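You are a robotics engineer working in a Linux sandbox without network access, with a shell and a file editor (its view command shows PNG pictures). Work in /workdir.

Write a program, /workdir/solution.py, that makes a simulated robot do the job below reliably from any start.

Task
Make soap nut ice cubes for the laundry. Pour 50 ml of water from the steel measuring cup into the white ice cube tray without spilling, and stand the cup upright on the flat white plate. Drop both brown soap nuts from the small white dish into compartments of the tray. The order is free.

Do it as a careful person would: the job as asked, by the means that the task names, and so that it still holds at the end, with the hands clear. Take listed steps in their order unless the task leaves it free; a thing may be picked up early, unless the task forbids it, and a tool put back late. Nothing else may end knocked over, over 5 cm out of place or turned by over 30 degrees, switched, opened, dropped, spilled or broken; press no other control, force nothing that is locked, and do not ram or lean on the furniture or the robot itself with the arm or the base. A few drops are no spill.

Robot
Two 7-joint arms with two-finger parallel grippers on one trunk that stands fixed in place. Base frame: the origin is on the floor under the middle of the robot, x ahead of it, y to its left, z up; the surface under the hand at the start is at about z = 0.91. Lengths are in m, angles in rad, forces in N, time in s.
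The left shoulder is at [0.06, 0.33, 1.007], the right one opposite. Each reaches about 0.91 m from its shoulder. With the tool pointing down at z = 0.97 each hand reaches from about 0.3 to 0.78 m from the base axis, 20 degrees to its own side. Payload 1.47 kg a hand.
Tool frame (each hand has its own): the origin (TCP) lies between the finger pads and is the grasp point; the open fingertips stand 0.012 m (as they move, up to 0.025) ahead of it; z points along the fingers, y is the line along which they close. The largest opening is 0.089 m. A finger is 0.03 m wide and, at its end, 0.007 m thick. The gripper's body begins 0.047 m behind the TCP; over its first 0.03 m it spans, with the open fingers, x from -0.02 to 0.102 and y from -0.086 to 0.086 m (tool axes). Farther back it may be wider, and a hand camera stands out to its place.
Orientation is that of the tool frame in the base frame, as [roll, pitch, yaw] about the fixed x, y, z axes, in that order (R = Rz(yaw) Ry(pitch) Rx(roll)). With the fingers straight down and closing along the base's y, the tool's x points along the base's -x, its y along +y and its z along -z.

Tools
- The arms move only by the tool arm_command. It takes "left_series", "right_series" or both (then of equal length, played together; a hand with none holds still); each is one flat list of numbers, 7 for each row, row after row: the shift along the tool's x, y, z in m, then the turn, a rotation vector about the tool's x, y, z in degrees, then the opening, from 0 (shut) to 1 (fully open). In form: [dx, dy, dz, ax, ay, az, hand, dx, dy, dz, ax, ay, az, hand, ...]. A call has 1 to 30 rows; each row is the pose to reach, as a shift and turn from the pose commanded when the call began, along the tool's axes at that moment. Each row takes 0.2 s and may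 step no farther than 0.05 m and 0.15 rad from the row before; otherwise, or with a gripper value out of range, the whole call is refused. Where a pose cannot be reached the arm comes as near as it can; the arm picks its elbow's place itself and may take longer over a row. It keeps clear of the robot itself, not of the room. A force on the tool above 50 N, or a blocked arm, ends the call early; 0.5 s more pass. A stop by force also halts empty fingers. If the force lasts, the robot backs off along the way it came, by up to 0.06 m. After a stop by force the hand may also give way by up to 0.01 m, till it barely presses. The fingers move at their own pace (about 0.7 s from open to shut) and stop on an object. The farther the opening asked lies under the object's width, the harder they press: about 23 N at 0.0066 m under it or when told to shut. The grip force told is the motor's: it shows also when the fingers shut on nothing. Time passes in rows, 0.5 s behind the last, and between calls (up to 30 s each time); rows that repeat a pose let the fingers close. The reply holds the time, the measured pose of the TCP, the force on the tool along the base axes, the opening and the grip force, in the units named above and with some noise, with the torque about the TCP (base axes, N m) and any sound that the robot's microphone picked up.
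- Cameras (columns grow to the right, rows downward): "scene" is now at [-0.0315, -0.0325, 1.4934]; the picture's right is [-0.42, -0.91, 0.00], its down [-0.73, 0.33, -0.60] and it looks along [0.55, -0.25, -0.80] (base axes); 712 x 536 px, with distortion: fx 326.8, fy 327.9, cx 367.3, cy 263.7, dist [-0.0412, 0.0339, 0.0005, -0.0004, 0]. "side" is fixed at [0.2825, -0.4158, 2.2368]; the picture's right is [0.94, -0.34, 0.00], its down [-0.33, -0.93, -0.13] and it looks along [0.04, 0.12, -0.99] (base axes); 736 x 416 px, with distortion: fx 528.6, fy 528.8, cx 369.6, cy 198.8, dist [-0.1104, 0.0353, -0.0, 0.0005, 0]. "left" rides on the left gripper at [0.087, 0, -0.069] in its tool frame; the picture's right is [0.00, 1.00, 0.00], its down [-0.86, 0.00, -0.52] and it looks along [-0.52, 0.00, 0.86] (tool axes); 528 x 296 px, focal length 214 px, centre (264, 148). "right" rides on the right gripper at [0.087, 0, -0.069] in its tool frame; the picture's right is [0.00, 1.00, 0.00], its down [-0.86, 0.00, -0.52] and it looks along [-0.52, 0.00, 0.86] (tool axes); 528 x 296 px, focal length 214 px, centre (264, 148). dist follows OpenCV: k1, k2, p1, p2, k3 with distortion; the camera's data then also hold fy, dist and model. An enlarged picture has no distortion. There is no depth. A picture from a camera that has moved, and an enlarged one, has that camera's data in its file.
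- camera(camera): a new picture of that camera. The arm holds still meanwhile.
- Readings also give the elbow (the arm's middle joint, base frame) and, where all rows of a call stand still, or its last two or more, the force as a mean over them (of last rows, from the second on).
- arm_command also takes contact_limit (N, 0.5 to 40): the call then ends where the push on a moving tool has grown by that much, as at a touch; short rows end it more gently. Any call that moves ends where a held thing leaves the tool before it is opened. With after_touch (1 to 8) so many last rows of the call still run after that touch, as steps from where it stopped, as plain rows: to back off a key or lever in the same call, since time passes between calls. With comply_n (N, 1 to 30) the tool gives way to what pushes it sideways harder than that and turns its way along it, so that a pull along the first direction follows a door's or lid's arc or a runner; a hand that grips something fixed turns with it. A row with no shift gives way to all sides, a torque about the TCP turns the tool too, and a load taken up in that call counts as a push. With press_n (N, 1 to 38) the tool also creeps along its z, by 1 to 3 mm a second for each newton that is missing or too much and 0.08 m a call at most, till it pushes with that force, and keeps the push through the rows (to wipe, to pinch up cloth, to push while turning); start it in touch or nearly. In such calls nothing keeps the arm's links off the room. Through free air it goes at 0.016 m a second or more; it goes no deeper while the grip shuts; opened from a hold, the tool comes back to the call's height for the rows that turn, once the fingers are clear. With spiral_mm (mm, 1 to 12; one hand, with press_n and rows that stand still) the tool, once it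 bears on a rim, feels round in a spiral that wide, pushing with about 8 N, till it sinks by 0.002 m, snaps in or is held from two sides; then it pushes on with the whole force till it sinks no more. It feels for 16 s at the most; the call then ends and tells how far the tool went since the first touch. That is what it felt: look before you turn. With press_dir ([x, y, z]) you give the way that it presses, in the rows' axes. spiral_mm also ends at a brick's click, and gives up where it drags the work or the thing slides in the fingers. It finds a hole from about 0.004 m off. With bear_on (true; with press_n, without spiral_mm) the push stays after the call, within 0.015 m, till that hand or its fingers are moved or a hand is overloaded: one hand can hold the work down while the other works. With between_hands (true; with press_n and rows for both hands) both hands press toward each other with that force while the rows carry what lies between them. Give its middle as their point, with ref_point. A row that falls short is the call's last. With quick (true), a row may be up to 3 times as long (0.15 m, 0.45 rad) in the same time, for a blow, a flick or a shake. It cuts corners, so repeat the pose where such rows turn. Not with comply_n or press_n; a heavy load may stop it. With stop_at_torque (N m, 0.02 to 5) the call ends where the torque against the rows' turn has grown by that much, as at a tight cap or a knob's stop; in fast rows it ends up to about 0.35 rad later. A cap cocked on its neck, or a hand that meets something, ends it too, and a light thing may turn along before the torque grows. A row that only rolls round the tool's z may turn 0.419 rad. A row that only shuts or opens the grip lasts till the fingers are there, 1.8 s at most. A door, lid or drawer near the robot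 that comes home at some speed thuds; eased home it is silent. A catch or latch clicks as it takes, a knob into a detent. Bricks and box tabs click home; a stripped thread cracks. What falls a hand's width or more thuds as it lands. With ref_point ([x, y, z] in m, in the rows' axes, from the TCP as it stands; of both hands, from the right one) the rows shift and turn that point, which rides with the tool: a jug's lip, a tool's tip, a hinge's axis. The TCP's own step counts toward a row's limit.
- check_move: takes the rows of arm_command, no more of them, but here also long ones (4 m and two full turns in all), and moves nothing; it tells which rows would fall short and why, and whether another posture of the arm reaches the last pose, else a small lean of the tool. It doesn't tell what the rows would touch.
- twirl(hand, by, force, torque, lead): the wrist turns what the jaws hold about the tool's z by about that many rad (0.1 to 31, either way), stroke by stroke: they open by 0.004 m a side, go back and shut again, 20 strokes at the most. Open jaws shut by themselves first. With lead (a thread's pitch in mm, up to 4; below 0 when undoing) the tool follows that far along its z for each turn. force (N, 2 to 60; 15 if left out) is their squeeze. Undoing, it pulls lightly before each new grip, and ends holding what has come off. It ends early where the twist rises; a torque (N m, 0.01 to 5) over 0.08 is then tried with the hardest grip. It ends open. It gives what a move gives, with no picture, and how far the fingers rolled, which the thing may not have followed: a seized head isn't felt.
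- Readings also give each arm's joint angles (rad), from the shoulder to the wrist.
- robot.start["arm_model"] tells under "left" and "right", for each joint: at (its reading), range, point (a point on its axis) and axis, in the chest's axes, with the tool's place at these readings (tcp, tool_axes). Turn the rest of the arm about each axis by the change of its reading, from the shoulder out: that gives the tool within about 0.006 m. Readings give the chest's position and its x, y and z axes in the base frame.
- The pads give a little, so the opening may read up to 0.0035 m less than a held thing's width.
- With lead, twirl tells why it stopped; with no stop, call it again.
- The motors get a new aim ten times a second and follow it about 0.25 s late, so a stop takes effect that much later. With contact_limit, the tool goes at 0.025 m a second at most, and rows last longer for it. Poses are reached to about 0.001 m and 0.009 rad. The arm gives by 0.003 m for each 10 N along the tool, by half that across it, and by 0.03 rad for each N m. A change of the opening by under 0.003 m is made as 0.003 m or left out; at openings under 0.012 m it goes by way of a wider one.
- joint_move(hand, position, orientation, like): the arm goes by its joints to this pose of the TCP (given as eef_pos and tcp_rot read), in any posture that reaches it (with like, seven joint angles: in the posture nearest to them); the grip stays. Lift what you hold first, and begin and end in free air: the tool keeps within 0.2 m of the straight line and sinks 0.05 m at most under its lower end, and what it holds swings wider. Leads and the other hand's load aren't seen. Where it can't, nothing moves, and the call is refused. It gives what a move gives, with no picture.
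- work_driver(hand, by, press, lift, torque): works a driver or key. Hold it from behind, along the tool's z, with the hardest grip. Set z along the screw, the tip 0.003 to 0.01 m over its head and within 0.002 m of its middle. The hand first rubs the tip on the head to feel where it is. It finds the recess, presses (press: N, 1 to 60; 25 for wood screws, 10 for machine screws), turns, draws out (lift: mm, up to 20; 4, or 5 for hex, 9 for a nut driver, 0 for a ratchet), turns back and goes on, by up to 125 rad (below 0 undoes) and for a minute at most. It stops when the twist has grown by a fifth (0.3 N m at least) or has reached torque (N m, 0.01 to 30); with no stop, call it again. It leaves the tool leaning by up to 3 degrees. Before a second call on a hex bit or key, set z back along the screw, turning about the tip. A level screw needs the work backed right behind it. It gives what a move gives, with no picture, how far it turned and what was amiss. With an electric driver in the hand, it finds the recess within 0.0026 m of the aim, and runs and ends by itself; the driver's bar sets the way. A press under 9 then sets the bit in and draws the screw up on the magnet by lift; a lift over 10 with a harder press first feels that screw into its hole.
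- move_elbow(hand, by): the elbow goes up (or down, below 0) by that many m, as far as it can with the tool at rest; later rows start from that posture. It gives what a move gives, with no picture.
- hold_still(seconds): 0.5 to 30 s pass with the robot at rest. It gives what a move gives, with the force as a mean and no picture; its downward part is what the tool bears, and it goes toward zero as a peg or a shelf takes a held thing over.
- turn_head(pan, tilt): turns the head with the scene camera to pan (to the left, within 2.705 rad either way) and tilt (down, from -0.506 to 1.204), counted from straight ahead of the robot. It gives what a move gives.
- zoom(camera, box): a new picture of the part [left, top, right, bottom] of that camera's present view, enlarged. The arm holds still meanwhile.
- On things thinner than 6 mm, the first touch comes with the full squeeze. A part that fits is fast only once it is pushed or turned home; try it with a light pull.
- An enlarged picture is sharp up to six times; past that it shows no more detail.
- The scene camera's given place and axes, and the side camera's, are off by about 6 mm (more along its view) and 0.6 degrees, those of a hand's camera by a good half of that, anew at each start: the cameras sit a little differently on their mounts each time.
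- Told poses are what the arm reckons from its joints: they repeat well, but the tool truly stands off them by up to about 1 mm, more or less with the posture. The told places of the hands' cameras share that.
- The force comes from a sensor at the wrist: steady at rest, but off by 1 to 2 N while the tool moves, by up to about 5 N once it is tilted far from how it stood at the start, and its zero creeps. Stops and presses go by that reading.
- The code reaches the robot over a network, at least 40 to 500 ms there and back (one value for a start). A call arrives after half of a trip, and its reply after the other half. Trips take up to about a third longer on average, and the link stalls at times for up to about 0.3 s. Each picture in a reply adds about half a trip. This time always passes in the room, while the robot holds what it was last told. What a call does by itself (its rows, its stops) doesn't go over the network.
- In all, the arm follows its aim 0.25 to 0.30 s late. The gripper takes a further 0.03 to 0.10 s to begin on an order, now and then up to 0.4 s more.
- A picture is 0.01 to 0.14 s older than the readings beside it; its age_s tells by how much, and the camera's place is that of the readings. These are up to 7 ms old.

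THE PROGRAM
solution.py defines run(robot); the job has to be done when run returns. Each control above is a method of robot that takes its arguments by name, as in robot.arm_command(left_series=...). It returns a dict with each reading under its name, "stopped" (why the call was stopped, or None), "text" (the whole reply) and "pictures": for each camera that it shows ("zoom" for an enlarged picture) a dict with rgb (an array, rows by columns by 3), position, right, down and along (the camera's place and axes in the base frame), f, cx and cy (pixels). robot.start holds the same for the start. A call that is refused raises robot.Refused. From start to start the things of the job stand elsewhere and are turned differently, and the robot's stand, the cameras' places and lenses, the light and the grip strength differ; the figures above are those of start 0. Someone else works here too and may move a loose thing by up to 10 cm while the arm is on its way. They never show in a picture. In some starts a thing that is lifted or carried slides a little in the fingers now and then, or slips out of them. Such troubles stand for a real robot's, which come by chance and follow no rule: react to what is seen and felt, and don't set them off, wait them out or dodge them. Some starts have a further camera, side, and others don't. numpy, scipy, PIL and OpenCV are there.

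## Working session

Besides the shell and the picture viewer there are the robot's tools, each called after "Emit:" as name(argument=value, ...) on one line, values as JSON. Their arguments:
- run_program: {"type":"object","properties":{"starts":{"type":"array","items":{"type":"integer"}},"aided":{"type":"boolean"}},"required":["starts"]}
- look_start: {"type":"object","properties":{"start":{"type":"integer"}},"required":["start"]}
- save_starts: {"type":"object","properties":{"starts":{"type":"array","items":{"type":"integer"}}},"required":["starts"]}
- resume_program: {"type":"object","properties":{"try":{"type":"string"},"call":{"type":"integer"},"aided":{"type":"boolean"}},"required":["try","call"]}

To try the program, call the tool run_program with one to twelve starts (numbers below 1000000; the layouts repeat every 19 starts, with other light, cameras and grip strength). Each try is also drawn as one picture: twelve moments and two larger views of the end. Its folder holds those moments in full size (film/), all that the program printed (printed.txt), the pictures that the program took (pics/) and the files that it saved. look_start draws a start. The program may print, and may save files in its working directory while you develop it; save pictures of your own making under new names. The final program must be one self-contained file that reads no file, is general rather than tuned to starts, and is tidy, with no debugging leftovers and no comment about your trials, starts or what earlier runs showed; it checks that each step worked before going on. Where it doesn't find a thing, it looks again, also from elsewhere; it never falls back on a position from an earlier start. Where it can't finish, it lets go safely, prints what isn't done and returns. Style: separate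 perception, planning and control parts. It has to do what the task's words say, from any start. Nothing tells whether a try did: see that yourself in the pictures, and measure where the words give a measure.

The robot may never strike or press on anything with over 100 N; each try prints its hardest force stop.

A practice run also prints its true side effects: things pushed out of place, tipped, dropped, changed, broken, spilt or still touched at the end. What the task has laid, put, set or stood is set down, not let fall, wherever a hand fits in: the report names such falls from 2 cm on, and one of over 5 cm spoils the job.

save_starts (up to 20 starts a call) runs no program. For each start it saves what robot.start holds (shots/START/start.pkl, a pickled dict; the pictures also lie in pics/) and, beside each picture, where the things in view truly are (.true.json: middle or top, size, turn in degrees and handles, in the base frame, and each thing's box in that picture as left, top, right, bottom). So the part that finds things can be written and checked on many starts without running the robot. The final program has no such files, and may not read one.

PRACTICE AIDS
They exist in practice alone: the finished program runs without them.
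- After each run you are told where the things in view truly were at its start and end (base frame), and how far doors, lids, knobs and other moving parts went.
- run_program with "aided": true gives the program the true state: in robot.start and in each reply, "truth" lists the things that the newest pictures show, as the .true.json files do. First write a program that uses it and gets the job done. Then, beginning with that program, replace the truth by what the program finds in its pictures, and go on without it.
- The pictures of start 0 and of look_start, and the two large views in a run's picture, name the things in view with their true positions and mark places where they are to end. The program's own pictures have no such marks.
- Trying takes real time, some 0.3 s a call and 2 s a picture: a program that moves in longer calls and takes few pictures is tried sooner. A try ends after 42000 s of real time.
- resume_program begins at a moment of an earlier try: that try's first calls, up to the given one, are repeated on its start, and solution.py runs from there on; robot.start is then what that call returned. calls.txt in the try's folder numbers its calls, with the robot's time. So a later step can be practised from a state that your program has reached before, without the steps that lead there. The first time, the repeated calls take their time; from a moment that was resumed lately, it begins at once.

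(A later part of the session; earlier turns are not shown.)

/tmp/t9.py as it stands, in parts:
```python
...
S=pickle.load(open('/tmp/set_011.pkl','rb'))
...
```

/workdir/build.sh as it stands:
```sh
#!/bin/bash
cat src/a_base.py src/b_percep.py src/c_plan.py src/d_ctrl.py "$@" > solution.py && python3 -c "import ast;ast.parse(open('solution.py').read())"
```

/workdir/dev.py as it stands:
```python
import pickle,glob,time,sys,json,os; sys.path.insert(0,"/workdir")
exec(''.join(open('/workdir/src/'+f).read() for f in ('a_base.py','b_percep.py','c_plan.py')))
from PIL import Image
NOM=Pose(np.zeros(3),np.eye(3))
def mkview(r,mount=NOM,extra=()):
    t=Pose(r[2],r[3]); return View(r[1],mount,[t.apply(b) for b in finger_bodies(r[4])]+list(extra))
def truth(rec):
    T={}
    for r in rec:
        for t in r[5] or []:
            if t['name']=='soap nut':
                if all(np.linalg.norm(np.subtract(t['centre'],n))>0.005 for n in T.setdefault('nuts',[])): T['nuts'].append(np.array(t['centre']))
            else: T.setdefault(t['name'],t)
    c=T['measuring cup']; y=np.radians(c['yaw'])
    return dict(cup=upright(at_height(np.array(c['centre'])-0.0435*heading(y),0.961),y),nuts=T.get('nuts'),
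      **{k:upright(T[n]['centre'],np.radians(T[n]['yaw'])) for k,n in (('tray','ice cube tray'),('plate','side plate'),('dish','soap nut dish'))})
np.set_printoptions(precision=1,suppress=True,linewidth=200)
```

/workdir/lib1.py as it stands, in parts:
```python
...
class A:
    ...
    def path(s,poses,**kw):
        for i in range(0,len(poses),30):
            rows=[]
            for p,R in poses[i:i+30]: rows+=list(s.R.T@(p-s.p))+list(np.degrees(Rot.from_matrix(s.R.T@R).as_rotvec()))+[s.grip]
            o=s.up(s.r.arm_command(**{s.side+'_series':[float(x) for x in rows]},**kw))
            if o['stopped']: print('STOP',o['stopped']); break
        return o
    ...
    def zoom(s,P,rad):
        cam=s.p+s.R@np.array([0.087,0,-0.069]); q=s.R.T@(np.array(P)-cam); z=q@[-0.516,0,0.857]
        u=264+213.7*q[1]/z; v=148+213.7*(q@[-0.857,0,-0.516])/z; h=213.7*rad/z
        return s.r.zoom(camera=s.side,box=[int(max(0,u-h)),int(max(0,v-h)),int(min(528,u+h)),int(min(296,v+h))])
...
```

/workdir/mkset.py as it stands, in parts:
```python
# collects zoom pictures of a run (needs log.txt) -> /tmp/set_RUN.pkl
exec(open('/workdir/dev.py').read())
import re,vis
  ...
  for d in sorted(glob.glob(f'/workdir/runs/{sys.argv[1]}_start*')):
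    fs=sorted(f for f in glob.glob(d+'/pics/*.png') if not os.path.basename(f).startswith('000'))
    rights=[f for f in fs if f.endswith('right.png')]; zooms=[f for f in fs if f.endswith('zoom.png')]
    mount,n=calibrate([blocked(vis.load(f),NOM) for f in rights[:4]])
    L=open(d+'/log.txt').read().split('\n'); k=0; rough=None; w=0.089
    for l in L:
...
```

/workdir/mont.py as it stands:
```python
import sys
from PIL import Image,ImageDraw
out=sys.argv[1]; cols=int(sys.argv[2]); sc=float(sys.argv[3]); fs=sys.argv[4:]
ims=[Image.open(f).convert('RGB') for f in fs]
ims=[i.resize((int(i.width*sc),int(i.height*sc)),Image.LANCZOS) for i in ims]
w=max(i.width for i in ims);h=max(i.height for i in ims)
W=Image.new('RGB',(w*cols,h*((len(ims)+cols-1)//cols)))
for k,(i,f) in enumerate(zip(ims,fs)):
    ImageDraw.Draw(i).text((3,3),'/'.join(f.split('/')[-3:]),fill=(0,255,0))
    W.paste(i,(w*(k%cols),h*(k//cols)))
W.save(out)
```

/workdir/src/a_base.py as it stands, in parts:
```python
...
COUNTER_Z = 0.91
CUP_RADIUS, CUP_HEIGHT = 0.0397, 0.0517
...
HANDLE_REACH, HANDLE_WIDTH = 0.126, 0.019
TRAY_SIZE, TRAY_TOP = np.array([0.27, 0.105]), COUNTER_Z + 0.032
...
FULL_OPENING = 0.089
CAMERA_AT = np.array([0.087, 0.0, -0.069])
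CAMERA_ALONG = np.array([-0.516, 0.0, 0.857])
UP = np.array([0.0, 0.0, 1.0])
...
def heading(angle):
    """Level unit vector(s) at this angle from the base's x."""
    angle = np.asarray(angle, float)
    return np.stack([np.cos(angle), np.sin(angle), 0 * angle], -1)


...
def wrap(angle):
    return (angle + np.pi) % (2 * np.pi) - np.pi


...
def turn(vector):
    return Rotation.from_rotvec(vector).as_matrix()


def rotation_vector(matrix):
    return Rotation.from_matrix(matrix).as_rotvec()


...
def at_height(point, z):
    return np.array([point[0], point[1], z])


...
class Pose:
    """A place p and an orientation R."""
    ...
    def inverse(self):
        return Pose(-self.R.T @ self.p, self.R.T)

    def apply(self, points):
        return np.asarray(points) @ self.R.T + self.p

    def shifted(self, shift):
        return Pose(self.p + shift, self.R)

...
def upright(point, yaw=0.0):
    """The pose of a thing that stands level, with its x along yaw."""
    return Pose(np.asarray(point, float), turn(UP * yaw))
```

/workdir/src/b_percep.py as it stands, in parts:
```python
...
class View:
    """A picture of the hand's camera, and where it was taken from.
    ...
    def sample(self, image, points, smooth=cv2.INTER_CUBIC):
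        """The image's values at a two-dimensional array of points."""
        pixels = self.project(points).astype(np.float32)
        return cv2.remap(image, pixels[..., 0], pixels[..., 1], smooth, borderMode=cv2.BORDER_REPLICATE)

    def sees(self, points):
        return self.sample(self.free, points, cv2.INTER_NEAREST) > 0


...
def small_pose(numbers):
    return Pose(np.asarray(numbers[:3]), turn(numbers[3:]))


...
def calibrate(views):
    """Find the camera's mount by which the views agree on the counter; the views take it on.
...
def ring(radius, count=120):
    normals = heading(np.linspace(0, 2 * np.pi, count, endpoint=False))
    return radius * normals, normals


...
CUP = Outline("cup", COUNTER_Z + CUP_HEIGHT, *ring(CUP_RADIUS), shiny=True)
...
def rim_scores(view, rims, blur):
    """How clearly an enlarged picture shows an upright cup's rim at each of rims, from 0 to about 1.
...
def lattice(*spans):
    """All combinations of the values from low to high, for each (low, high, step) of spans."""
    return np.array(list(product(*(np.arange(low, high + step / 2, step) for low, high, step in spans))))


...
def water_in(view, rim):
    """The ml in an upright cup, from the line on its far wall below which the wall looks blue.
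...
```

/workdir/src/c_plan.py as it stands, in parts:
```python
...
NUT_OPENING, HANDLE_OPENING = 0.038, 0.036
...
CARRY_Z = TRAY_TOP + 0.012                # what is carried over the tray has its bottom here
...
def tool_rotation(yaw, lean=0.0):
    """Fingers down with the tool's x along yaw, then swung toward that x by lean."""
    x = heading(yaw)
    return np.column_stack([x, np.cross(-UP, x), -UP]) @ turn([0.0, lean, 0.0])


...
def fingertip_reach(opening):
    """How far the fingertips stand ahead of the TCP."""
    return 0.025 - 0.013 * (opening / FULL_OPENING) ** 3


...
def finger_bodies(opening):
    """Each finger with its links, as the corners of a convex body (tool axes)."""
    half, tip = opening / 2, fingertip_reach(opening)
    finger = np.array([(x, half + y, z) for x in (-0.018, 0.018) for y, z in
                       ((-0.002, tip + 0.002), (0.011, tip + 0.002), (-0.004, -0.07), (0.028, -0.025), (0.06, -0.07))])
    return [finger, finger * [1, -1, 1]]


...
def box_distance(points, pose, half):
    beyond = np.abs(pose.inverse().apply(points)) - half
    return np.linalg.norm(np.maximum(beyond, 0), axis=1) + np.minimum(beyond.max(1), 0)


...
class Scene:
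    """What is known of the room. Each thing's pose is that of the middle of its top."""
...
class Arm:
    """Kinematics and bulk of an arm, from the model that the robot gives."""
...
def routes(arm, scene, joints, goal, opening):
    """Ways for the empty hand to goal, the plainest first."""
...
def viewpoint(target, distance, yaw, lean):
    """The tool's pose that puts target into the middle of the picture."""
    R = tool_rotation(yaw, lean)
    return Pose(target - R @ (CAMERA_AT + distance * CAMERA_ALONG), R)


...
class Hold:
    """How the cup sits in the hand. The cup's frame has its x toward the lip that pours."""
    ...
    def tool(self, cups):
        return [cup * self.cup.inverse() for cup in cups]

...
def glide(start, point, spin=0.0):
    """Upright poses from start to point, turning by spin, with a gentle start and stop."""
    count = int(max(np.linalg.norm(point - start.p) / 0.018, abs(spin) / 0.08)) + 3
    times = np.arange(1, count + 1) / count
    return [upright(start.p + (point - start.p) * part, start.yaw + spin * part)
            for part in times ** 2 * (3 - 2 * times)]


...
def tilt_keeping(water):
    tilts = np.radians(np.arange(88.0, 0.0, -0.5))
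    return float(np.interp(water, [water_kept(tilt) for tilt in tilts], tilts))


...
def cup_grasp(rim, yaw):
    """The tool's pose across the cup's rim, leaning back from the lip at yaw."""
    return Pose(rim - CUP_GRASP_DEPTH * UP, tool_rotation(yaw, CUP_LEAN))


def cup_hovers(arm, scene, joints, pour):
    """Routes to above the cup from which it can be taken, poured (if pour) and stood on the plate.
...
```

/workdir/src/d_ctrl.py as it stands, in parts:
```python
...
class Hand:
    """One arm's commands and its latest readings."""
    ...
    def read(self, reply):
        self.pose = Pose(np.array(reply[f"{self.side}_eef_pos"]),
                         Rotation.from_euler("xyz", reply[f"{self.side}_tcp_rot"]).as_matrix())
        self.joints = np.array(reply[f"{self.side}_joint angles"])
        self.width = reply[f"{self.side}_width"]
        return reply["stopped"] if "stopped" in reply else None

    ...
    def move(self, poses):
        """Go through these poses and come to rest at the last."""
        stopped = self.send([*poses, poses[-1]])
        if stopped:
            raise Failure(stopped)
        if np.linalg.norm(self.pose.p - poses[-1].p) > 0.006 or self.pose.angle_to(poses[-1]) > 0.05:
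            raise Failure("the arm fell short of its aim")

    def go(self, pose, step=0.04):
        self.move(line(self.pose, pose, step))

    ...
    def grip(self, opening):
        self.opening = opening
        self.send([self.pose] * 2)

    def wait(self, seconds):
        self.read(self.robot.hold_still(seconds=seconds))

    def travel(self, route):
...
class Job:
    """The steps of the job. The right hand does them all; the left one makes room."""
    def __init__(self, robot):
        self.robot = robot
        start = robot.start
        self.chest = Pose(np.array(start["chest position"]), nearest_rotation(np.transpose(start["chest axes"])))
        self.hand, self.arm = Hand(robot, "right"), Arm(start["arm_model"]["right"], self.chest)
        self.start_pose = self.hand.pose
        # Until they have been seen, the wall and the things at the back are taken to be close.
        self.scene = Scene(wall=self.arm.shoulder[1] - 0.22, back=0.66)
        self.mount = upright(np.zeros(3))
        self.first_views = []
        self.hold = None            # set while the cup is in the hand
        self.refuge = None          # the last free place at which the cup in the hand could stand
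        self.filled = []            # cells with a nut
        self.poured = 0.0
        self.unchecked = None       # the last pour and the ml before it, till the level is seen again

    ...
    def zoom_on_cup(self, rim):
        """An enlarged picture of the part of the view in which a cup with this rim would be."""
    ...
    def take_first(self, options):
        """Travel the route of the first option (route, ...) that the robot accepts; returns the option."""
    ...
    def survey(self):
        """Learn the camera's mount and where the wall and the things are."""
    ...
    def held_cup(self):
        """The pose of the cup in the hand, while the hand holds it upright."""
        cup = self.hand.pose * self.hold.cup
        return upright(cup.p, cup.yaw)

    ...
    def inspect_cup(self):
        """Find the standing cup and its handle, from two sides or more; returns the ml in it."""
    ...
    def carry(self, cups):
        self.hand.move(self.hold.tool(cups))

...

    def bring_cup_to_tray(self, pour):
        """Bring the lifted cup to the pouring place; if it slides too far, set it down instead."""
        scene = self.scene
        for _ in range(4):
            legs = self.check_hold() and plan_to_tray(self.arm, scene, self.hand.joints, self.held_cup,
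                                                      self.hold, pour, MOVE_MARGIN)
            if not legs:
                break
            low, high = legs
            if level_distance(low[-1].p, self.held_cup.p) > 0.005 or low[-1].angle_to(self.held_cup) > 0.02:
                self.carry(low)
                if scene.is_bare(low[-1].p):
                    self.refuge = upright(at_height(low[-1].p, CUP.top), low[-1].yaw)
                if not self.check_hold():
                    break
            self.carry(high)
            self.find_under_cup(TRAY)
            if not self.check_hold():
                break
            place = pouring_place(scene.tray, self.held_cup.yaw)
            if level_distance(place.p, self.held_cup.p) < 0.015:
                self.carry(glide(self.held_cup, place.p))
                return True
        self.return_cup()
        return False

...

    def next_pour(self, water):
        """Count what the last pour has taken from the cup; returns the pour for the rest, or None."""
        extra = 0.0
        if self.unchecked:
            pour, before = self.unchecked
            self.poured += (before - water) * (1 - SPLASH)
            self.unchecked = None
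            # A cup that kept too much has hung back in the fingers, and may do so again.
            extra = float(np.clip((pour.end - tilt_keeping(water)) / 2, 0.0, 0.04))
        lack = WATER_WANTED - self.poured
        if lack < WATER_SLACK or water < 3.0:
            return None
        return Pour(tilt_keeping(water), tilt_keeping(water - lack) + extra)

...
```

```bash
cd /workdir && cat > mkstate.py <<'E'
# mkstate.py RUNDIR -> RUNDIR/state.txt : mount, tray for the resume harness
import sys; exec(open('/workdir/dev.py').read())
d=sys.argv[1]
def pic(f):
    j=json.load(open(f[:-4]+'.json')); j['rgb']=np.array(Image.open(f).convert('RGB')); return j
fs=sorted(glob.glob(d+'/pics/*_right.png'))[1:5]
start=pickle.load(open('/workdir/shots/1016/start.pkl','rb'))
views=[]
for f in fs:
    v=View(pic(f),NOM); tool=v.told*Pose(CAMERA_AT,np.column_stack([[0,1,0],np.cross(CAMERA_ALONG,[0,1,0]),CAMERA_ALONG])).inverse()
    views.append(View(pic(f),NOM,[tool.apply(b) for b in finger_bodies(0.089)]))
m,n=calibrate(views); print(m.p*1000,n)
L=[l for l in open(d+'/log.txt')]; i=[k for k,l in enumerate(L) if l.startswith('bring_cup')][0]
tray=[l for l in L[:i] if l.startswith('update tray')][-1].split('(')[1].rstrip(')\n'); p,y=tray.split('|')
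water=float([l for l in L[:i] if l.startswith('next_pour')][-1].split('(')[1].split(')')[0])
open(d+'/state.txt','w').write(repr(dict(mount=[*map(float,m.p),*map(float,rotation_vector(m.R))],tray=[*map(float,p.split(',')),float(np.radians(float(y)))],water=water,
   model=start['arm_model'])))
E
for s in 1008 1010 1016; do python3 mkstate.py runs/016_start$s; done
cat > src/z_res.py <<'E'


# ---- experiment: resume with the cup upright at the pouring place ----
_WALL = np.vstack([ring(0.038, 48)[0] - d * UP for d in np.linspace(0.002, CUP_HEIGHT, 26)])
def held_level(job):
    out = []
    for _ in range(2):
        view = job.zoom_on_cup(job.held_cup.p)
        rims = job.held_cup.apply(lattice((-.003, .003, .0002), (-.002, .002, .0002), (-.004, .004, .0003)))
        out.append(water_in(view, rims[rim_scores(view, rims, 1.0).argmax()]) or -99)
    return np.round(out, 1)
def ramp(start, stop, pace):
    return list(np.linspace(start, stop, int(abs(stop - start) / pace) + 2)[1:])
def setup(robot):
    start = robot.start; start["arm_model"] = S["model"]
    start["pictures"] = robot.camera(camera="right")["pictures"]
    job = Job(robot); job.mount = small_pose(S["mount"])
    job.scene = Scene(-0.56, 0.7, upright(S["tray"][:3], S["tray"][3]))
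    job.hold = Hold(cup_grasp(np.zeros(3), 0.0).inverse(), np.pi); job.hand.opening = 0.0
    return job
def tipper(job, cup, V):
    hold, tray = job.hold, job.scene.tray
    load = np.vstack([hold.load, hold.cup.apply(_WALL)])
    def tipped(tilt):
        R = cup.R @ turn([0.0, tilt, 0.0])
        pose = Pose(cup.apply([CUP_RADIUS, 0, 0]) - R[:, 0] * CUP_RADIUS, R)
        P = hold.tool([pose])[0].apply(load)
        rise = TRAY_TOP + V.get("clear", 0.005) - P[:, 2].min()
        while V.get("low") and box_distance(P + (rise - 0.0005) * UP, tray.shifted(-UP), [*TRAY_SIZE / 2, 1.0]).min() > V.get("clear", 0.005) \
                and P[:, 2].min() + rise > COUNTER_Z + 0.005:
            rise -= 0.0005
        return pose.shifted(rise * UP)
    return tipped
def dump(job):
    job.carry(glide(job.held_cup, at_height(job.held_cup.p, 1.02)))
    away = job.scene.tray.p[1] - 0.27
    job.carry(glide(job.held_cup, np.array([0.38, away if away > -0.45 else -0.45, 1.02]), wrap(-job.held_cup.yaw)))
    cup = job.held_cup
    def tipped(t):
        R = cup.R @ turn([0.0, t, 0.0]); return Pose(at_height(cup.apply([CUP_RADIUS, 0, 0]), 0.975 + 0.04 * max(1 - t, 0)) - R[:, 0] * CUP_RADIUS, R)
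    job.carry([tipped(t) for t in list(np.linspace(0, 1.85, 16)) + [1.85] * 10])
def run(robot):
    job = setup(robot); tray = job.scene.tray; water = S["water"]
    yaw = job.held_cup.yaw + np.radians(V.get("spin", 0))
    lip = tray.p - heading(yaw) * V["setback"] + heading(yaw + np.pi / 2) * V.get("aside", 0)
    if V.get("watch"):
        left = Hand(robot, "left"); arm = Arm(S["model"]["left"], job.chest)
        goal = viewpoint(at_height(lip, TRAY_TOP + 0.005), 0.27, tray.yaw % np.pi - np.pi - 0.15, np.radians(70))
        try: left.travel(next(routes(arm, job.scene, left.joints, goal, FULL_OPENING)))
        except Failure as e: print(e)
    job.carry(glide(job.held_cup, at_height(lip - heading(yaw) * CUP_RADIUS, CARRY_Z + CUP_HEIGHT), np.radians(V.get("spin", 0))))
    cup = job.held_cup; tipped = tipper(job, cup, V); T = job.hold.tool
    onset, end = tilt_keeping(water), tilt_keeping(water - 50) + np.radians(V.get("over", 0))
    ready = max(onset - V.get("ahead", 0.24), 0.05)
    job.carry([tipped(t) for t in ramp(0.0, ready, 0.065) + [ready] * 2])
    quick = {"quick": True} if max(V.get("pace", 0.135), V.get("back", 0.135)) > 0.145 else {}
    over = [tipped(t) for t in ramp(ready, end, V.get("pace", 0.135))]
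    back = [tipped(t) for t in [end] * V.get("dwell", 8) + ramp(end, ready, V.get("back", 0.135))]
    def rows(poses):
        b = job.hand.pose.inverse(); out = []
        for pose in T(poses):
            step = b * pose; out += [*step.p, *np.degrees(rotation_vector(step.R)), 0.0]
        reply = robot.arm_command(right_series=[float(x) for x in out], **quick); job.hand.read(reply); return reply
    if V.get("watch"):
        t0 = rows(over)["time"]
        print("tilt reached", np.degrees(np.arccos((job.hand.pose * job.hold.cup).R[2, 2])).round(1), "of", np.degrees(end).round(1))
        for k in range(V["watch"]): robot.zoom(camera="left", box=[264 - 88, 148 - 58, 264 + 88, 148 + 41])
        print("watched", rows(back)["time"] - t0)
    else:
        rows(over + back)
    job.carry([tipped(t) for t in ramp(ready, 0.0, 0.1)] + [cup]); job.hand.wait(1.0)
    print(V, "water", water, "->", held_level(job), "lip over tray", round(over[-1].apply([CUP_RADIUS, 0, 0])[2] - TRAY_TOP, 4))
    job.carry(glide(job.held_cup, job.held_cup.p + 0.1 * UP - heading(yaw) * 0.02)); robot.camera(camera="right")
    if V.get("dump"): dump(job)
E
cat > mkres.sh <<'E'
# mkres.sh RUNDIR 'dict(...)'
(cat src/a_base.py src/b_percep.py src/c_plan.py src/d_ctrl.py src/z_res.py; echo "S=$(cat $1/state.txt)"; echo "V=$2") > solution.py; python3 -c "import ast;ast.parse(open('solution.py').read())"
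E
cp solution.py /tmp/sol_016.py
sh mkres.sh runs/016_start1016 'dict(setback=0.018,watch=24,dwell=1)'
```

```text
[ 1.9  1.4 -9.2] 410
[-2.5  1.1  2.1] 385
[-1.4 -3.2 -4.7] 679
```

Emit:
resume_program(try="016_start1016", call=67)

```text
start 1016: the program ran to its end; ended at 114 s after 36 calls; force stops 0; side effects: spilled 4 ml or g; measuring cup is still touched; something was spilt; picture: runs/018_start1016/film.png
truly, at the start (base frame, m): measuring cup middle [0.342, -0.262, 0.936], turned -148.0 degrees; ice cube tray middle [0.375, 0.001, 0.926], turned 99.0 degrees; side plate middle [0.605, -0.235, 0.92], turned -90.0 degrees; soap nut middle [0.523, -0.058, 0.923], turned -99.0 degrees; soap nut middle [0.568, -0.075, 0.924], turned 156.0 degrees; whipping disc middle [0.547, 0.057, 0.942], turned to -0.0 degrees (shut 0.0, open 360.0); soap nut dish middle [0.536, -0.054, 0.925], turned -89.0 degrees; blender foot middle [0.624, 0.057, 0.941], turned -90.0 degrees; kitchen scale tare button middle [0.55, -0.479, 0.929], slid to -0.0 (shut 0.0, open 0.002)
truly, at the end (base frame, m): measuring cup middle [0.261, -0.017, 1.074], turned -171.0 degrees; ice cube tray middle [0.375, 0.001, 0.926], turned 99.0 degrees; side plate middle [0.605, -0.235, 0.92], turned -90.0 degrees; soap nut middle [0.402, -0.068, 0.922], turned -40.0 degrees; soap nut middle [0.375, -0.072, 0.92], turned -118.0 degrees; whipping disc middle [0.547, 0.057, 0.942], turned to -0.0 degrees (shut 0.0, open 360.0); soap nut dish middle [0.536, -0.055, 0.925], turned -89.0 degrees; blender foot middle [0.624, 0.057, 0.941], turned -90.0 degrees; glass bowl middle [0.685, 0.3, 0.97], turned -90.0 degrees; white board middle [0.685, 0.3, 0.914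], turned -88.0 degrees; top drawer middle [0.586, 0.395, 0.777], slid to 0.0 (shut 0.0, open 0.635)
truly, parts that move: whipping disc turns from 0 (shut) to 360 (open) degrees: -0 at the start, -0 to -0 on the way, -0 at the end; kitchen scale tare button slides from 0 (shut) to 2 (open) mm: -0 at the start, -0 to -0 on the way, -0 at the end; blender high speed button slides from 0 (shut) to 3 (open) mm: -0 at the start, -0 to -0 on the way, -0 at the end; blender low speed button slides from 0 (shut) to 3 (open) mm: -0 at the start, -0 to -0 on the way, -0 at the end; jar cupboard door turns from 0 (shut) to 108 (open) degrees: 0 at the start, 0 to 0 on the way, 0 at the end; top drawer slides from 0 (shut) to 635 (open) mm: 0 at the start, 0 to 0 on the way, 0 at the end
tilt reached 50.3 of 50.7
watched 3.700000000000003
{'setback': 0.018, 'watch': 24, 'dwell': 1} water 100.0423 -> [42.5 41.4] lip over tray 0.0365
```

```bash
cd /workdir; ls runs | tail -2
```

```text
016_start1016
018_start1016
```

```bash
cd /workdir && ls runs/018_start1016/pics | grep png | tr '\n' ' '; tail -42 runs/018_start1016/calls.txt | cut -d' ' -f2 | tr '\n' ' '; F=$(ls runs/018_start1016/pics/*zoom.png | tail -26 | head -24 | awk 'NR<=8 || NR%4==0'); python3 mont.py v/a.png 3 0.95 $F
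```

```text
083_right.png 090_zoom.png 091_zoom.png 092_zoom.png 093_zoom.png 094_zoom.png 095_zoom.png 096_zoom.png 097_zoom.png 098_zoom.png 099_zoom.png 100_zoom.png 101_zoom.png 102_zoom.png 103_zoom.png 104_zoom.png 105_zoom.png 106_zoom.png 107_zoom.png 108_zoom.png 109_zoom.png 110_zoom.png 111_zoom.png 112_zoom.png 113_zoom.png 118_zoom.png 119_zoom.png 121_right.png 88.2 88.2 92.9 92.9 93.5 95.4 95.4 98.3 99.7 102.1 103.7 103.7 103.8 103.9 104.0 104.1 104.2 104.3 104.3 104.4 104.5 104.6 104.7 104.8 104.9 105.0 105.0 105.1 105.2 105.3 105.4 105.5 105.6 105.7 105.7 107.4 109.2 110.8 110.8 111.3 114.2 114.2 
```

View /workdir/v/a.png

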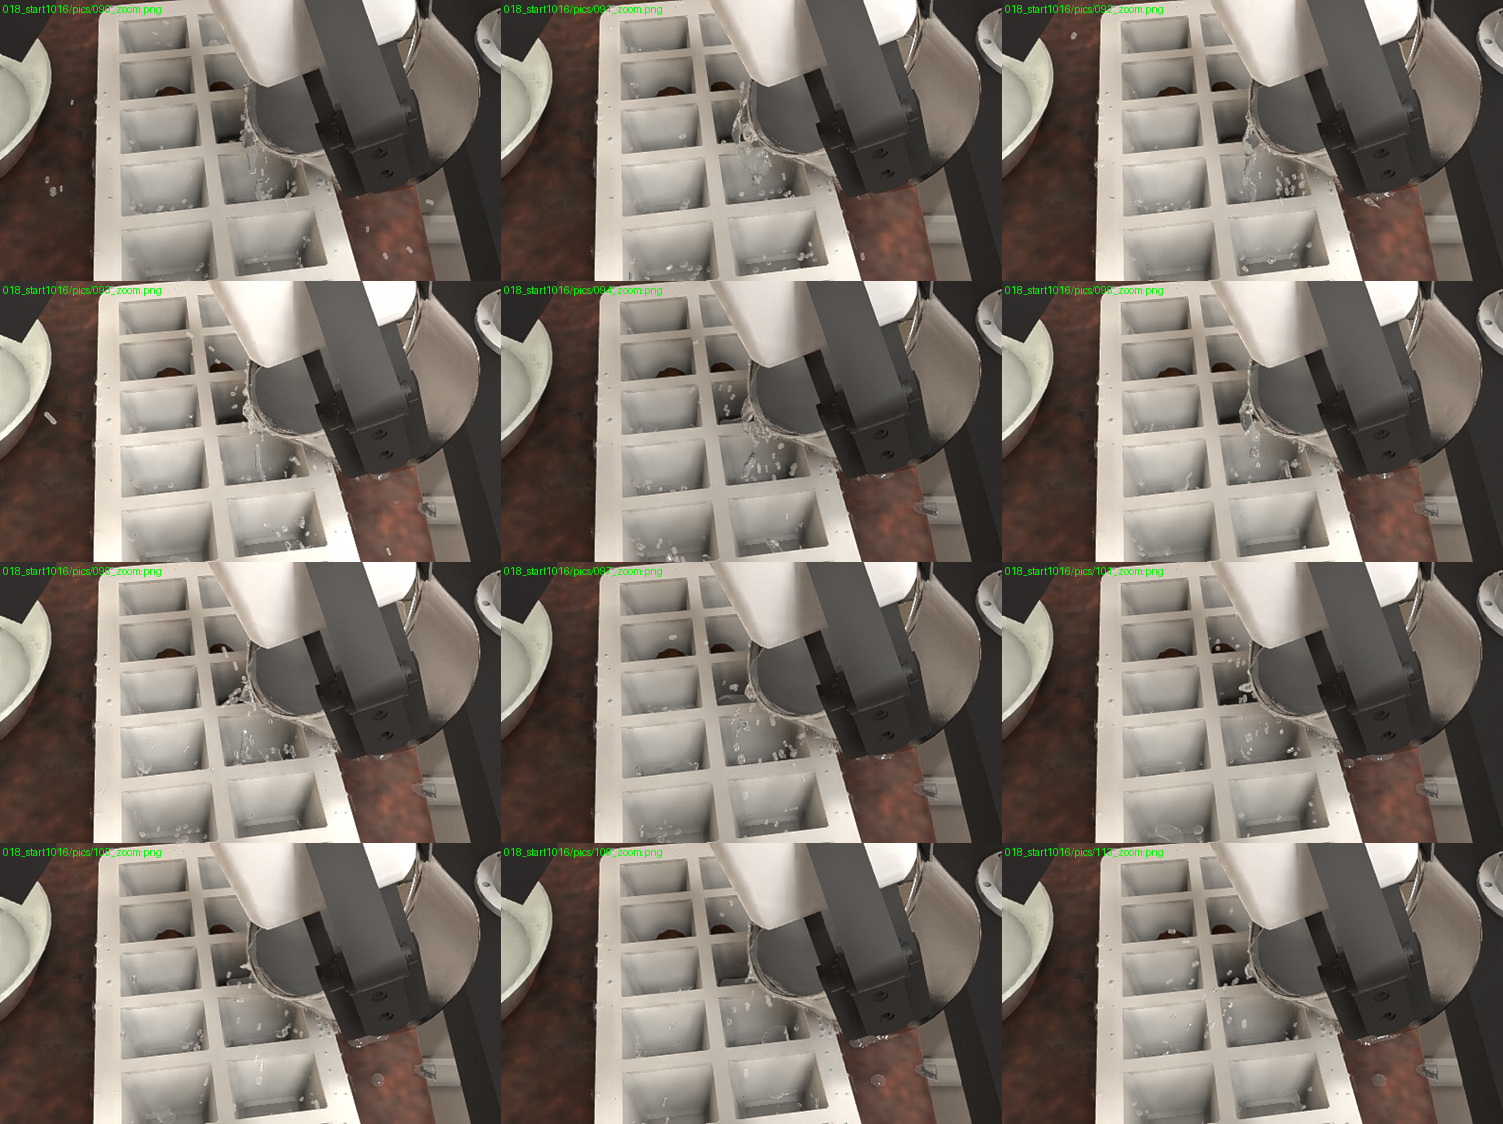

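```bash
cd /workdir && P=runs/016_start1016/pics; python3 mont.py v/a.png 3 0.95 $P/080_zoom.png $P/086_zoom.png $P/090_zoom.png $P/116_zoom.png $P/122_zoom.png $P/126_zoom.png runs/018_start1016/pics/118_zoom.png $(ls runs/016_start1008/pics/*zoom.png | sed -n '5,6p')
```

```text
(no output)
```

View /workdir/v/a.png

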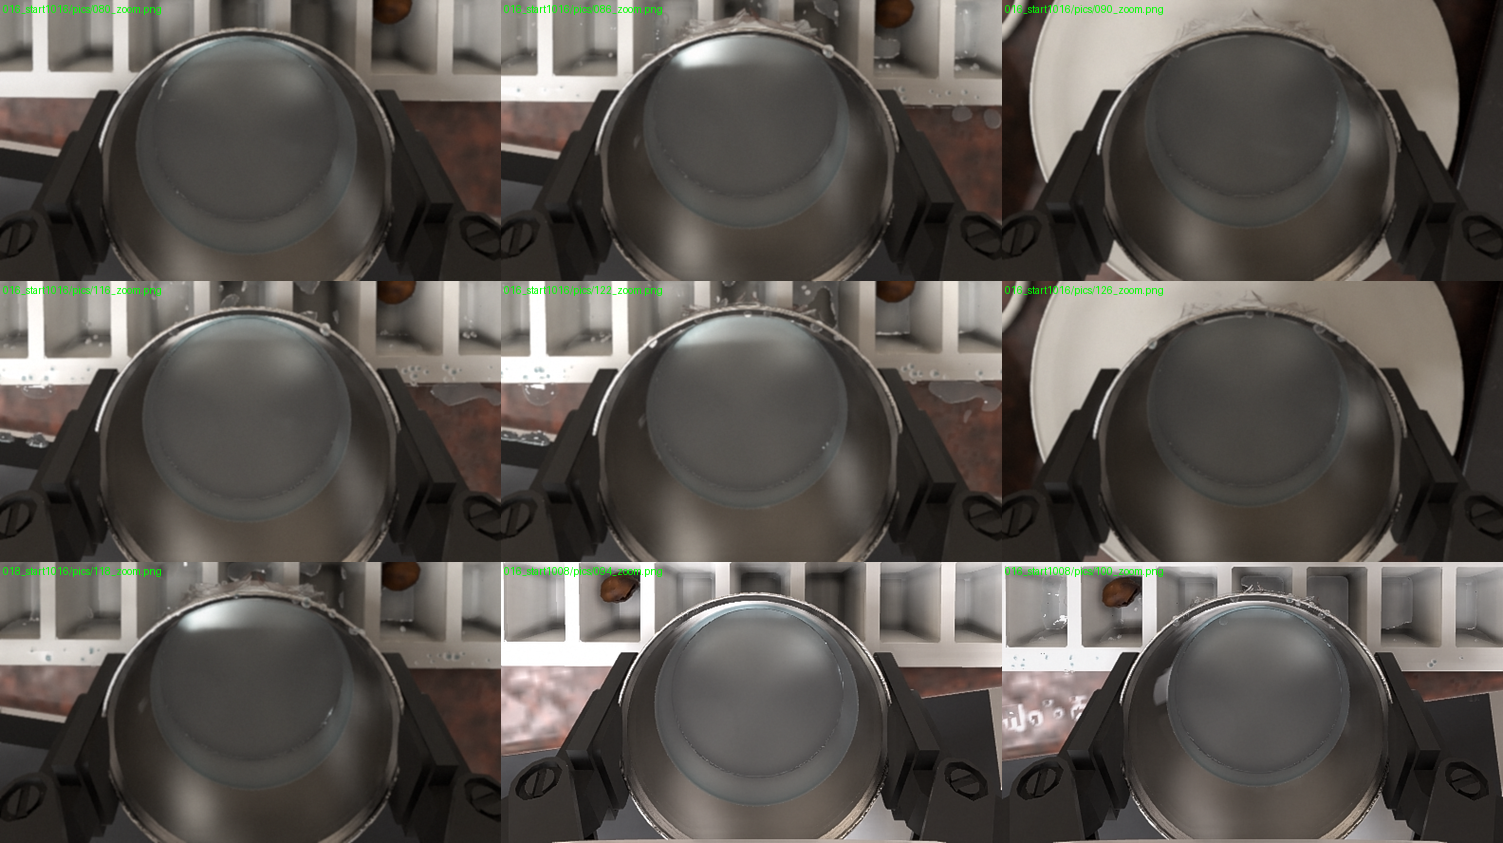

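```bash
cd /workdir && cat > /tmp/top.py <<'E'
# top.py RUNDIR out : rectified views of the tray from each right picture (after index)
import sys; exec(open('/workdir/dev.py').read())
d=sys.argv[1]; S=eval(open(sys.argv[2]+'/state.txt').read()); first=int(sys.argv[3])
tray=upright(S['tray'][:3],S['tray'][3]); out=[]
u,v=np.meshgrid(np.arange(-.19,.19,.0005),np.arange(-.1,.1,.0005)); pts=tray.apply(np.stack([-u,v,0*u],-1))
for f in sorted(glob.glob(d+'/pics/*.png')):
    if int(os.path.basename(f)[:3])<first or not f.endswith('right.png'): continue
    j=json.load(open(f[:-4]+'.json')); j['rgb']=np.array(Image.open(f).convert('RGB')); w=View(j,small_pose(S['mount']))
    s=w.sees(pts)
    if s.mean()<.3: continue
    im=(w.sample(w.rgb,pts).clip(0,255)*s[...,None]).astype(np.uint8); cv2.putText(im,os.path.basename(f),(3,15),0,.5,(0,255,0)); out.append(im)
out=out[:6]+[0*out[0]]*(len(out[:6])%2)
Image.fromarray(np.vstack([np.hstack(out[i:i+2]) for i in range(0,len(out),2)])).save('v/a.png')
E
python3 /tmp/top.py runs/016_start1016 runs/016_start1016 85; python3 mont.py v/b.png 1 1.5 runs/018_start1016/pics/121_right.png
```

```text
(no output)
```

View /workdir/v/a.png

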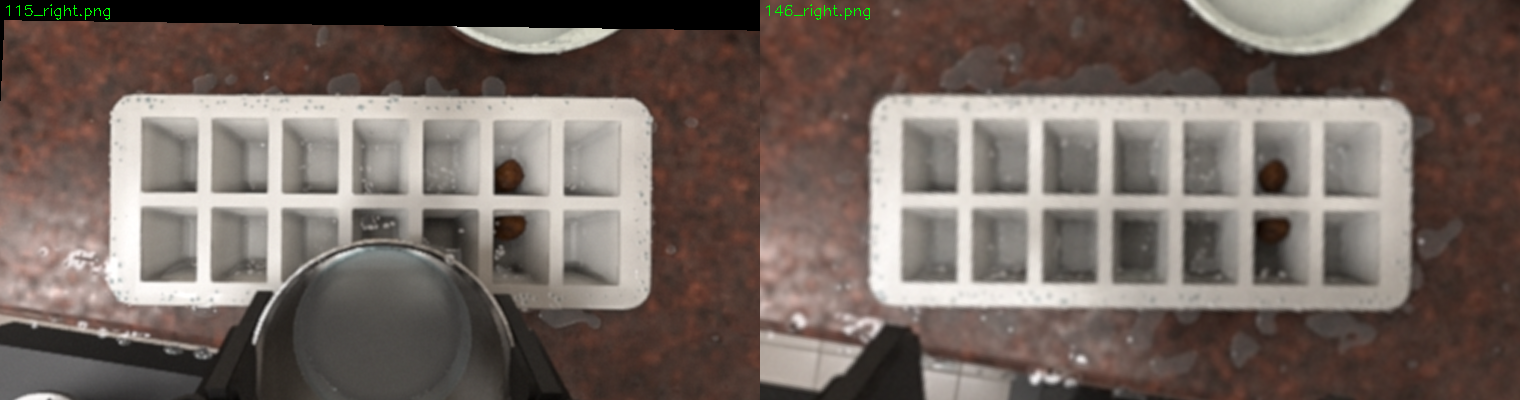

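View /workdir/v/b.png

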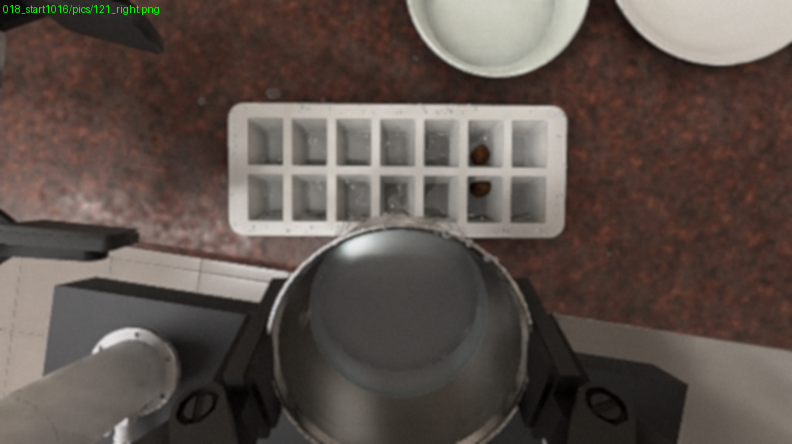

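```bash
cd /workdir && python3 - <<'E'
p='src/z_res.py'; s=open(p).read()
s=s.replace('''    if V.get("dump"): dump(job)
''','''    for wait in V.get("after", []):
        job.hand.wait(wait)
        for k in range(V.get("burst", 1)): robot.zoom(camera="right", box=[124, 20, 404, 180])
    if V.get("dump"): dump(job)
''').replace('''job.held_cup.p + 0.1 * UP - heading(yaw) * 0.02))''','''job.held_cup.p + 0.06 * UP - heading(yaw) * 0.03))''')
s=s.replace('''    job = setup(robot); tray''','''    job = setup(robot); print("grip", robot.start["right_grip_force"], robot.start["right_width"]); tray''')
open(p,'w').write(s)
E
sh mkres.sh runs/016_start1016 'dict(setback=0.018,after=[1,10,15,15],burst=2)'
```

```text
(no output)
```

Emit:
resume_program(try="016_start1016", call=67)

```text
start 1016: the program ran to its end; ended at 153 s after 22 calls; force stops 0; side effects: spilled 10 ml or g; measuring cup is still touched; something was spilt; picture: runs/019_start1016/film.png
truly, at the start (base frame, m): measuring cup middle [0.342, -0.262, 0.936], turned -148.0 degrees; ice cube tray middle [0.375, 0.001, 0.926], turned 99.0 degrees; side plate middle [0.605, -0.235, 0.92], turned -90.0 degrees; soap nut middle [0.523, -0.058, 0.923], turned -99.0 degrees; soap nut middle [0.568, -0.075, 0.924], turned 156.0 degrees; whipping disc middle [0.547, 0.057, 0.942], turned to -0.0 degrees (shut 0.0, open 360.0); soap nut dish middle [0.536, -0.054, 0.925], turned -89.0 degrees; blender foot middle [0.624, 0.057, 0.941], turned -90.0 degrees; kitchen scale tare button middle [0.55, -0.479, 0.929], slid to -0.0 (shut 0.0, open 0.002)
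truly, at the end (base frame, m): measuring cup middle [0.247, -0.02, 1.038], turned -172.0 degrees; ice cube tray middle [0.375, 0.001, 0.926], turned 99.0 degrees; side plate middle [0.605, -0.235, 0.92], turned -90.0 degrees; soap nut middle [0.402, -0.068, 0.922], turned -40.0 degrees; soap nut middle [0.375, -0.072, 0.92], turned -118.0 degrees; soap nut dish middle [0.536, -0.055, 0.925], turned -89.0 degrees; whipping disc middle [0.547, 0.057, 0.942], turned to -0.0 degrees (shut 0.0, open 360.0); blender foot middle [0.624, 0.057, 0.941], turned -90.0 degrees; glass bowl middle [0.685, 0.3, 0.97], turned -90.0 degrees
truly, parts that move: whipping disc turns from 0 (shut) to 360 (open) degrees: -0 at the start, -0 to -0 on the way, -0 at the end; kitchen scale tare button slides from 0 (shut) to 2 (open) mm: -0 at the start, -0 to -0 on the way, -0 at the end
grip 24.1 0.0776
{'setback': 0.018, 'after': [1, 10, 15, 15], 'burst': 2} water 100.0423 -> [56. 56.] lip over tray 0.0365
```

```bash
cd /workdir; d=runs/$(ls runs | tail -1); python3 mont.py v/a.png 2 1.3 $(ls $d/pics/*zoom.png | tail -8)
```

```text
(no output)
```

View /workdir/v/a.png

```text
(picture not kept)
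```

```bash
cd /workdir
for d in runs/011* runs/016*; do echo "$d $(grep -B6 -E '^take_cup' $d/log.txt | grep -E '^grip 0.000|^take_cup' | tr '\n' ' ' | sed 's/at ([^|]*|/yaw /g') H: $(grep -B12 -E '^take_cup' $d/log.txt | grep find_handle | tail -1)"; done; grep -h -i -E "width|grip" runs/00[2-6]*/printed.txt | head -20 | cut -c1-150
```

```text
runs/011_start0 grip 0.000 -> 0.0792 yaw 8) take_cup(0.1396) True  H: find_handle() [2.9671,0.4681]
runs/011_start10 grip 0.000 -> 0.0777 yaw -39) take_cup(-0.6807) True  H: find_handle() [2.4609,0.2078]
runs/011_start12 grip 0.000 -> 0.0792 yaw 39) take_cup(0.6807) True  H: find_handle() [-1.8326,0.4553]
runs/011_start17 grip 0.000 -> 0.0778 yaw -82) take_cup(-1.4312) True grip 0.000 -> 0.0778 yaw -84) take_cup(-1.4661) True  H: find_handle() [1.6755,0.4043]
runs/011_start3 grip 0.000 -> 0.0771 yaw -89) take_cup(-1.5533) True  H: find_handle() [1.5882,0.5401]
runs/011_start9 grip 0.000 -> 0.0777 yaw 34) take_cup(0.5934) True grip 0.000 -> 0.0777 yaw 9) take_cup(0.1571) True  H: find_handle() [-2.9845,0.7245]
runs/016_start1008 grip 0.000 -> 0.0775 yaw -6) take_cup(-0.1047) True  H: find_handle() [3.0369,0.5901]
runs/016_start1010 grip 0.000 -> 0.0778 yaw -89) take_cup(-1.5533) True  H: find_handle() [1.5882,0.4819]
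runs/016_start1016 grip 0.000 -> 0.0776 yaw 33) take_cup(0.5760) True grip 0.000 -> 0.0773 yaw 9) take_cup(0.1571) True  H: find_handle() [-2.9845,0.5243]
left_width: 0.0889
left_grip_force: 0.1
right_width: 0.0889
right_grip_force: 0.0
dict_keys(['stopped', 'text', 'time', 'left_eef_pos', 'left_tcp_rot', 'left_wrist_force', 'left_wrist_torque', 'left_width', 'left_grip_force', 'left_
left_width: 0.0889
left_grip_force: 0.0
right_width: 0.0889
right_grip_force: 0.2
left_width: 0.0889
left_grip_force: 0.0
right_width: 0.0
right_grip_force: 20.8
```

```bash
cd /workdir && cat > src/z_grip.py <<'E'


def run(robot):
    job = Job(robot); job.survey(); scene = job.scene; hand = job.hand
    job.inspect_cup()
    def truth():
        for t in robot.camera(camera="right")["truth"]:
            if t["name"] == "measuring cup":
                y = np.radians(t["yaw"]); return np.array(t["centre"]) - 0.0435 * heading(y), y, t.get("tilt")
    job.take_first(cup_hovers(job.arm, scene, hand.joints, None))
    def still(pose):
        step = hand.pose.inverse() * pose
        r = robot.arm_command(right_series=[float(x) for x in [*step.p, *np.degrees(rotation_vector(step.R)), 0.0] * 3]); hand.read(r); return r
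    rim, yaw = scene.cup.p, scene.cup.yaw
    for offset, lean, depth in TESTS:
        c, y, _ = truth(); rim = at_height(c, CUP.top); yaw = y + np.pi + np.radians(offset)
        cup = upright(rim, yaw); grasp = Pose(rim - depth * UP, tool_rotation(yaw, np.radians(lean)))
        hand.go(grasp.shifted(0.05 * UP)); hand.go(grasp, 0.015); hand.grip(0.0); w = hand.width
        hold = Hold(hand.pose.inverse() * cup, 0.0); t = 0.2
        tipped = lambda z, t=t: hold.tool([Pose(rim + z * UP, cup.R @ turn([0, t, 0]))])[0]
        hand.move([tipped(0.005, 0), tipped(0.012, 0), tipped(0.012, 0.07), tipped(0.012, 0.14), tipped(0.012)])
        r0 = still(tipped(0.009)); y1 = truth()[1]; out = []
        for z in (0.006, 0.005, 0.004, 0.003, 0.002):
            r = still(tipped(z)); out.append((round(r["right_wrist_force"][2] - r0["right_wrist_force"][2], 1),
                 round(float(np.subtract(r["right_wrist_torque"], r0["right_wrist_torque"]) @ cup.R[:, 1]), 3)))
        print(offset, lean, depth, "w", w, "N", r["right_grip_force"], "dyaw", round(np.degrees(wrap(y1 - y))), out, "tilt", truth()[2])
        hand.move([tipped(0.0)]); hand.grip(FULL_OPENING); hand.rise(0.05)
    for along, lean in ((0.062, 0.0), (0.062, 0.5)):
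        c, y, _ = truth(); cup = upright(at_height(c, CUP.top), y); R = tool_rotation(y + np.pi, lean)
        grasp = Pose(cup.apply([along, 0.0, 0.0]) - R[:, 2] * (fingertip_reach(HANDLE_WIDTH) - 0.014), R)
        hand.opening = HANDLE_OPENING; hand.go(grasp.shifted(0.05 * UP)); hand.go(grasp, 0.015); hand.grip(0.0); w = hand.width
        g = hand.pose; hand.go(g.shifted(0.03 * UP), 0.008); a = truth(); hand.wait(4.0); b = truth()
        print("handle", along, lean, "w", w, a[0].round(3), a[2], b[0].round(3), b[2])
        hand.go(g, 0.008); hand.grip(HANDLE_OPENING); hand.rise(0.05)
TESTS = [(0, 30, .014), (6, 30, .014), (11, 30, .014), (-15, 30, .014), (-22, 30, .014), (-30, 30, .014), (0, 30, .022), (0, 30, .004), (0, 10, .014)]
E
./build.sh src/z_grip.py
```

```text
(no output)
```

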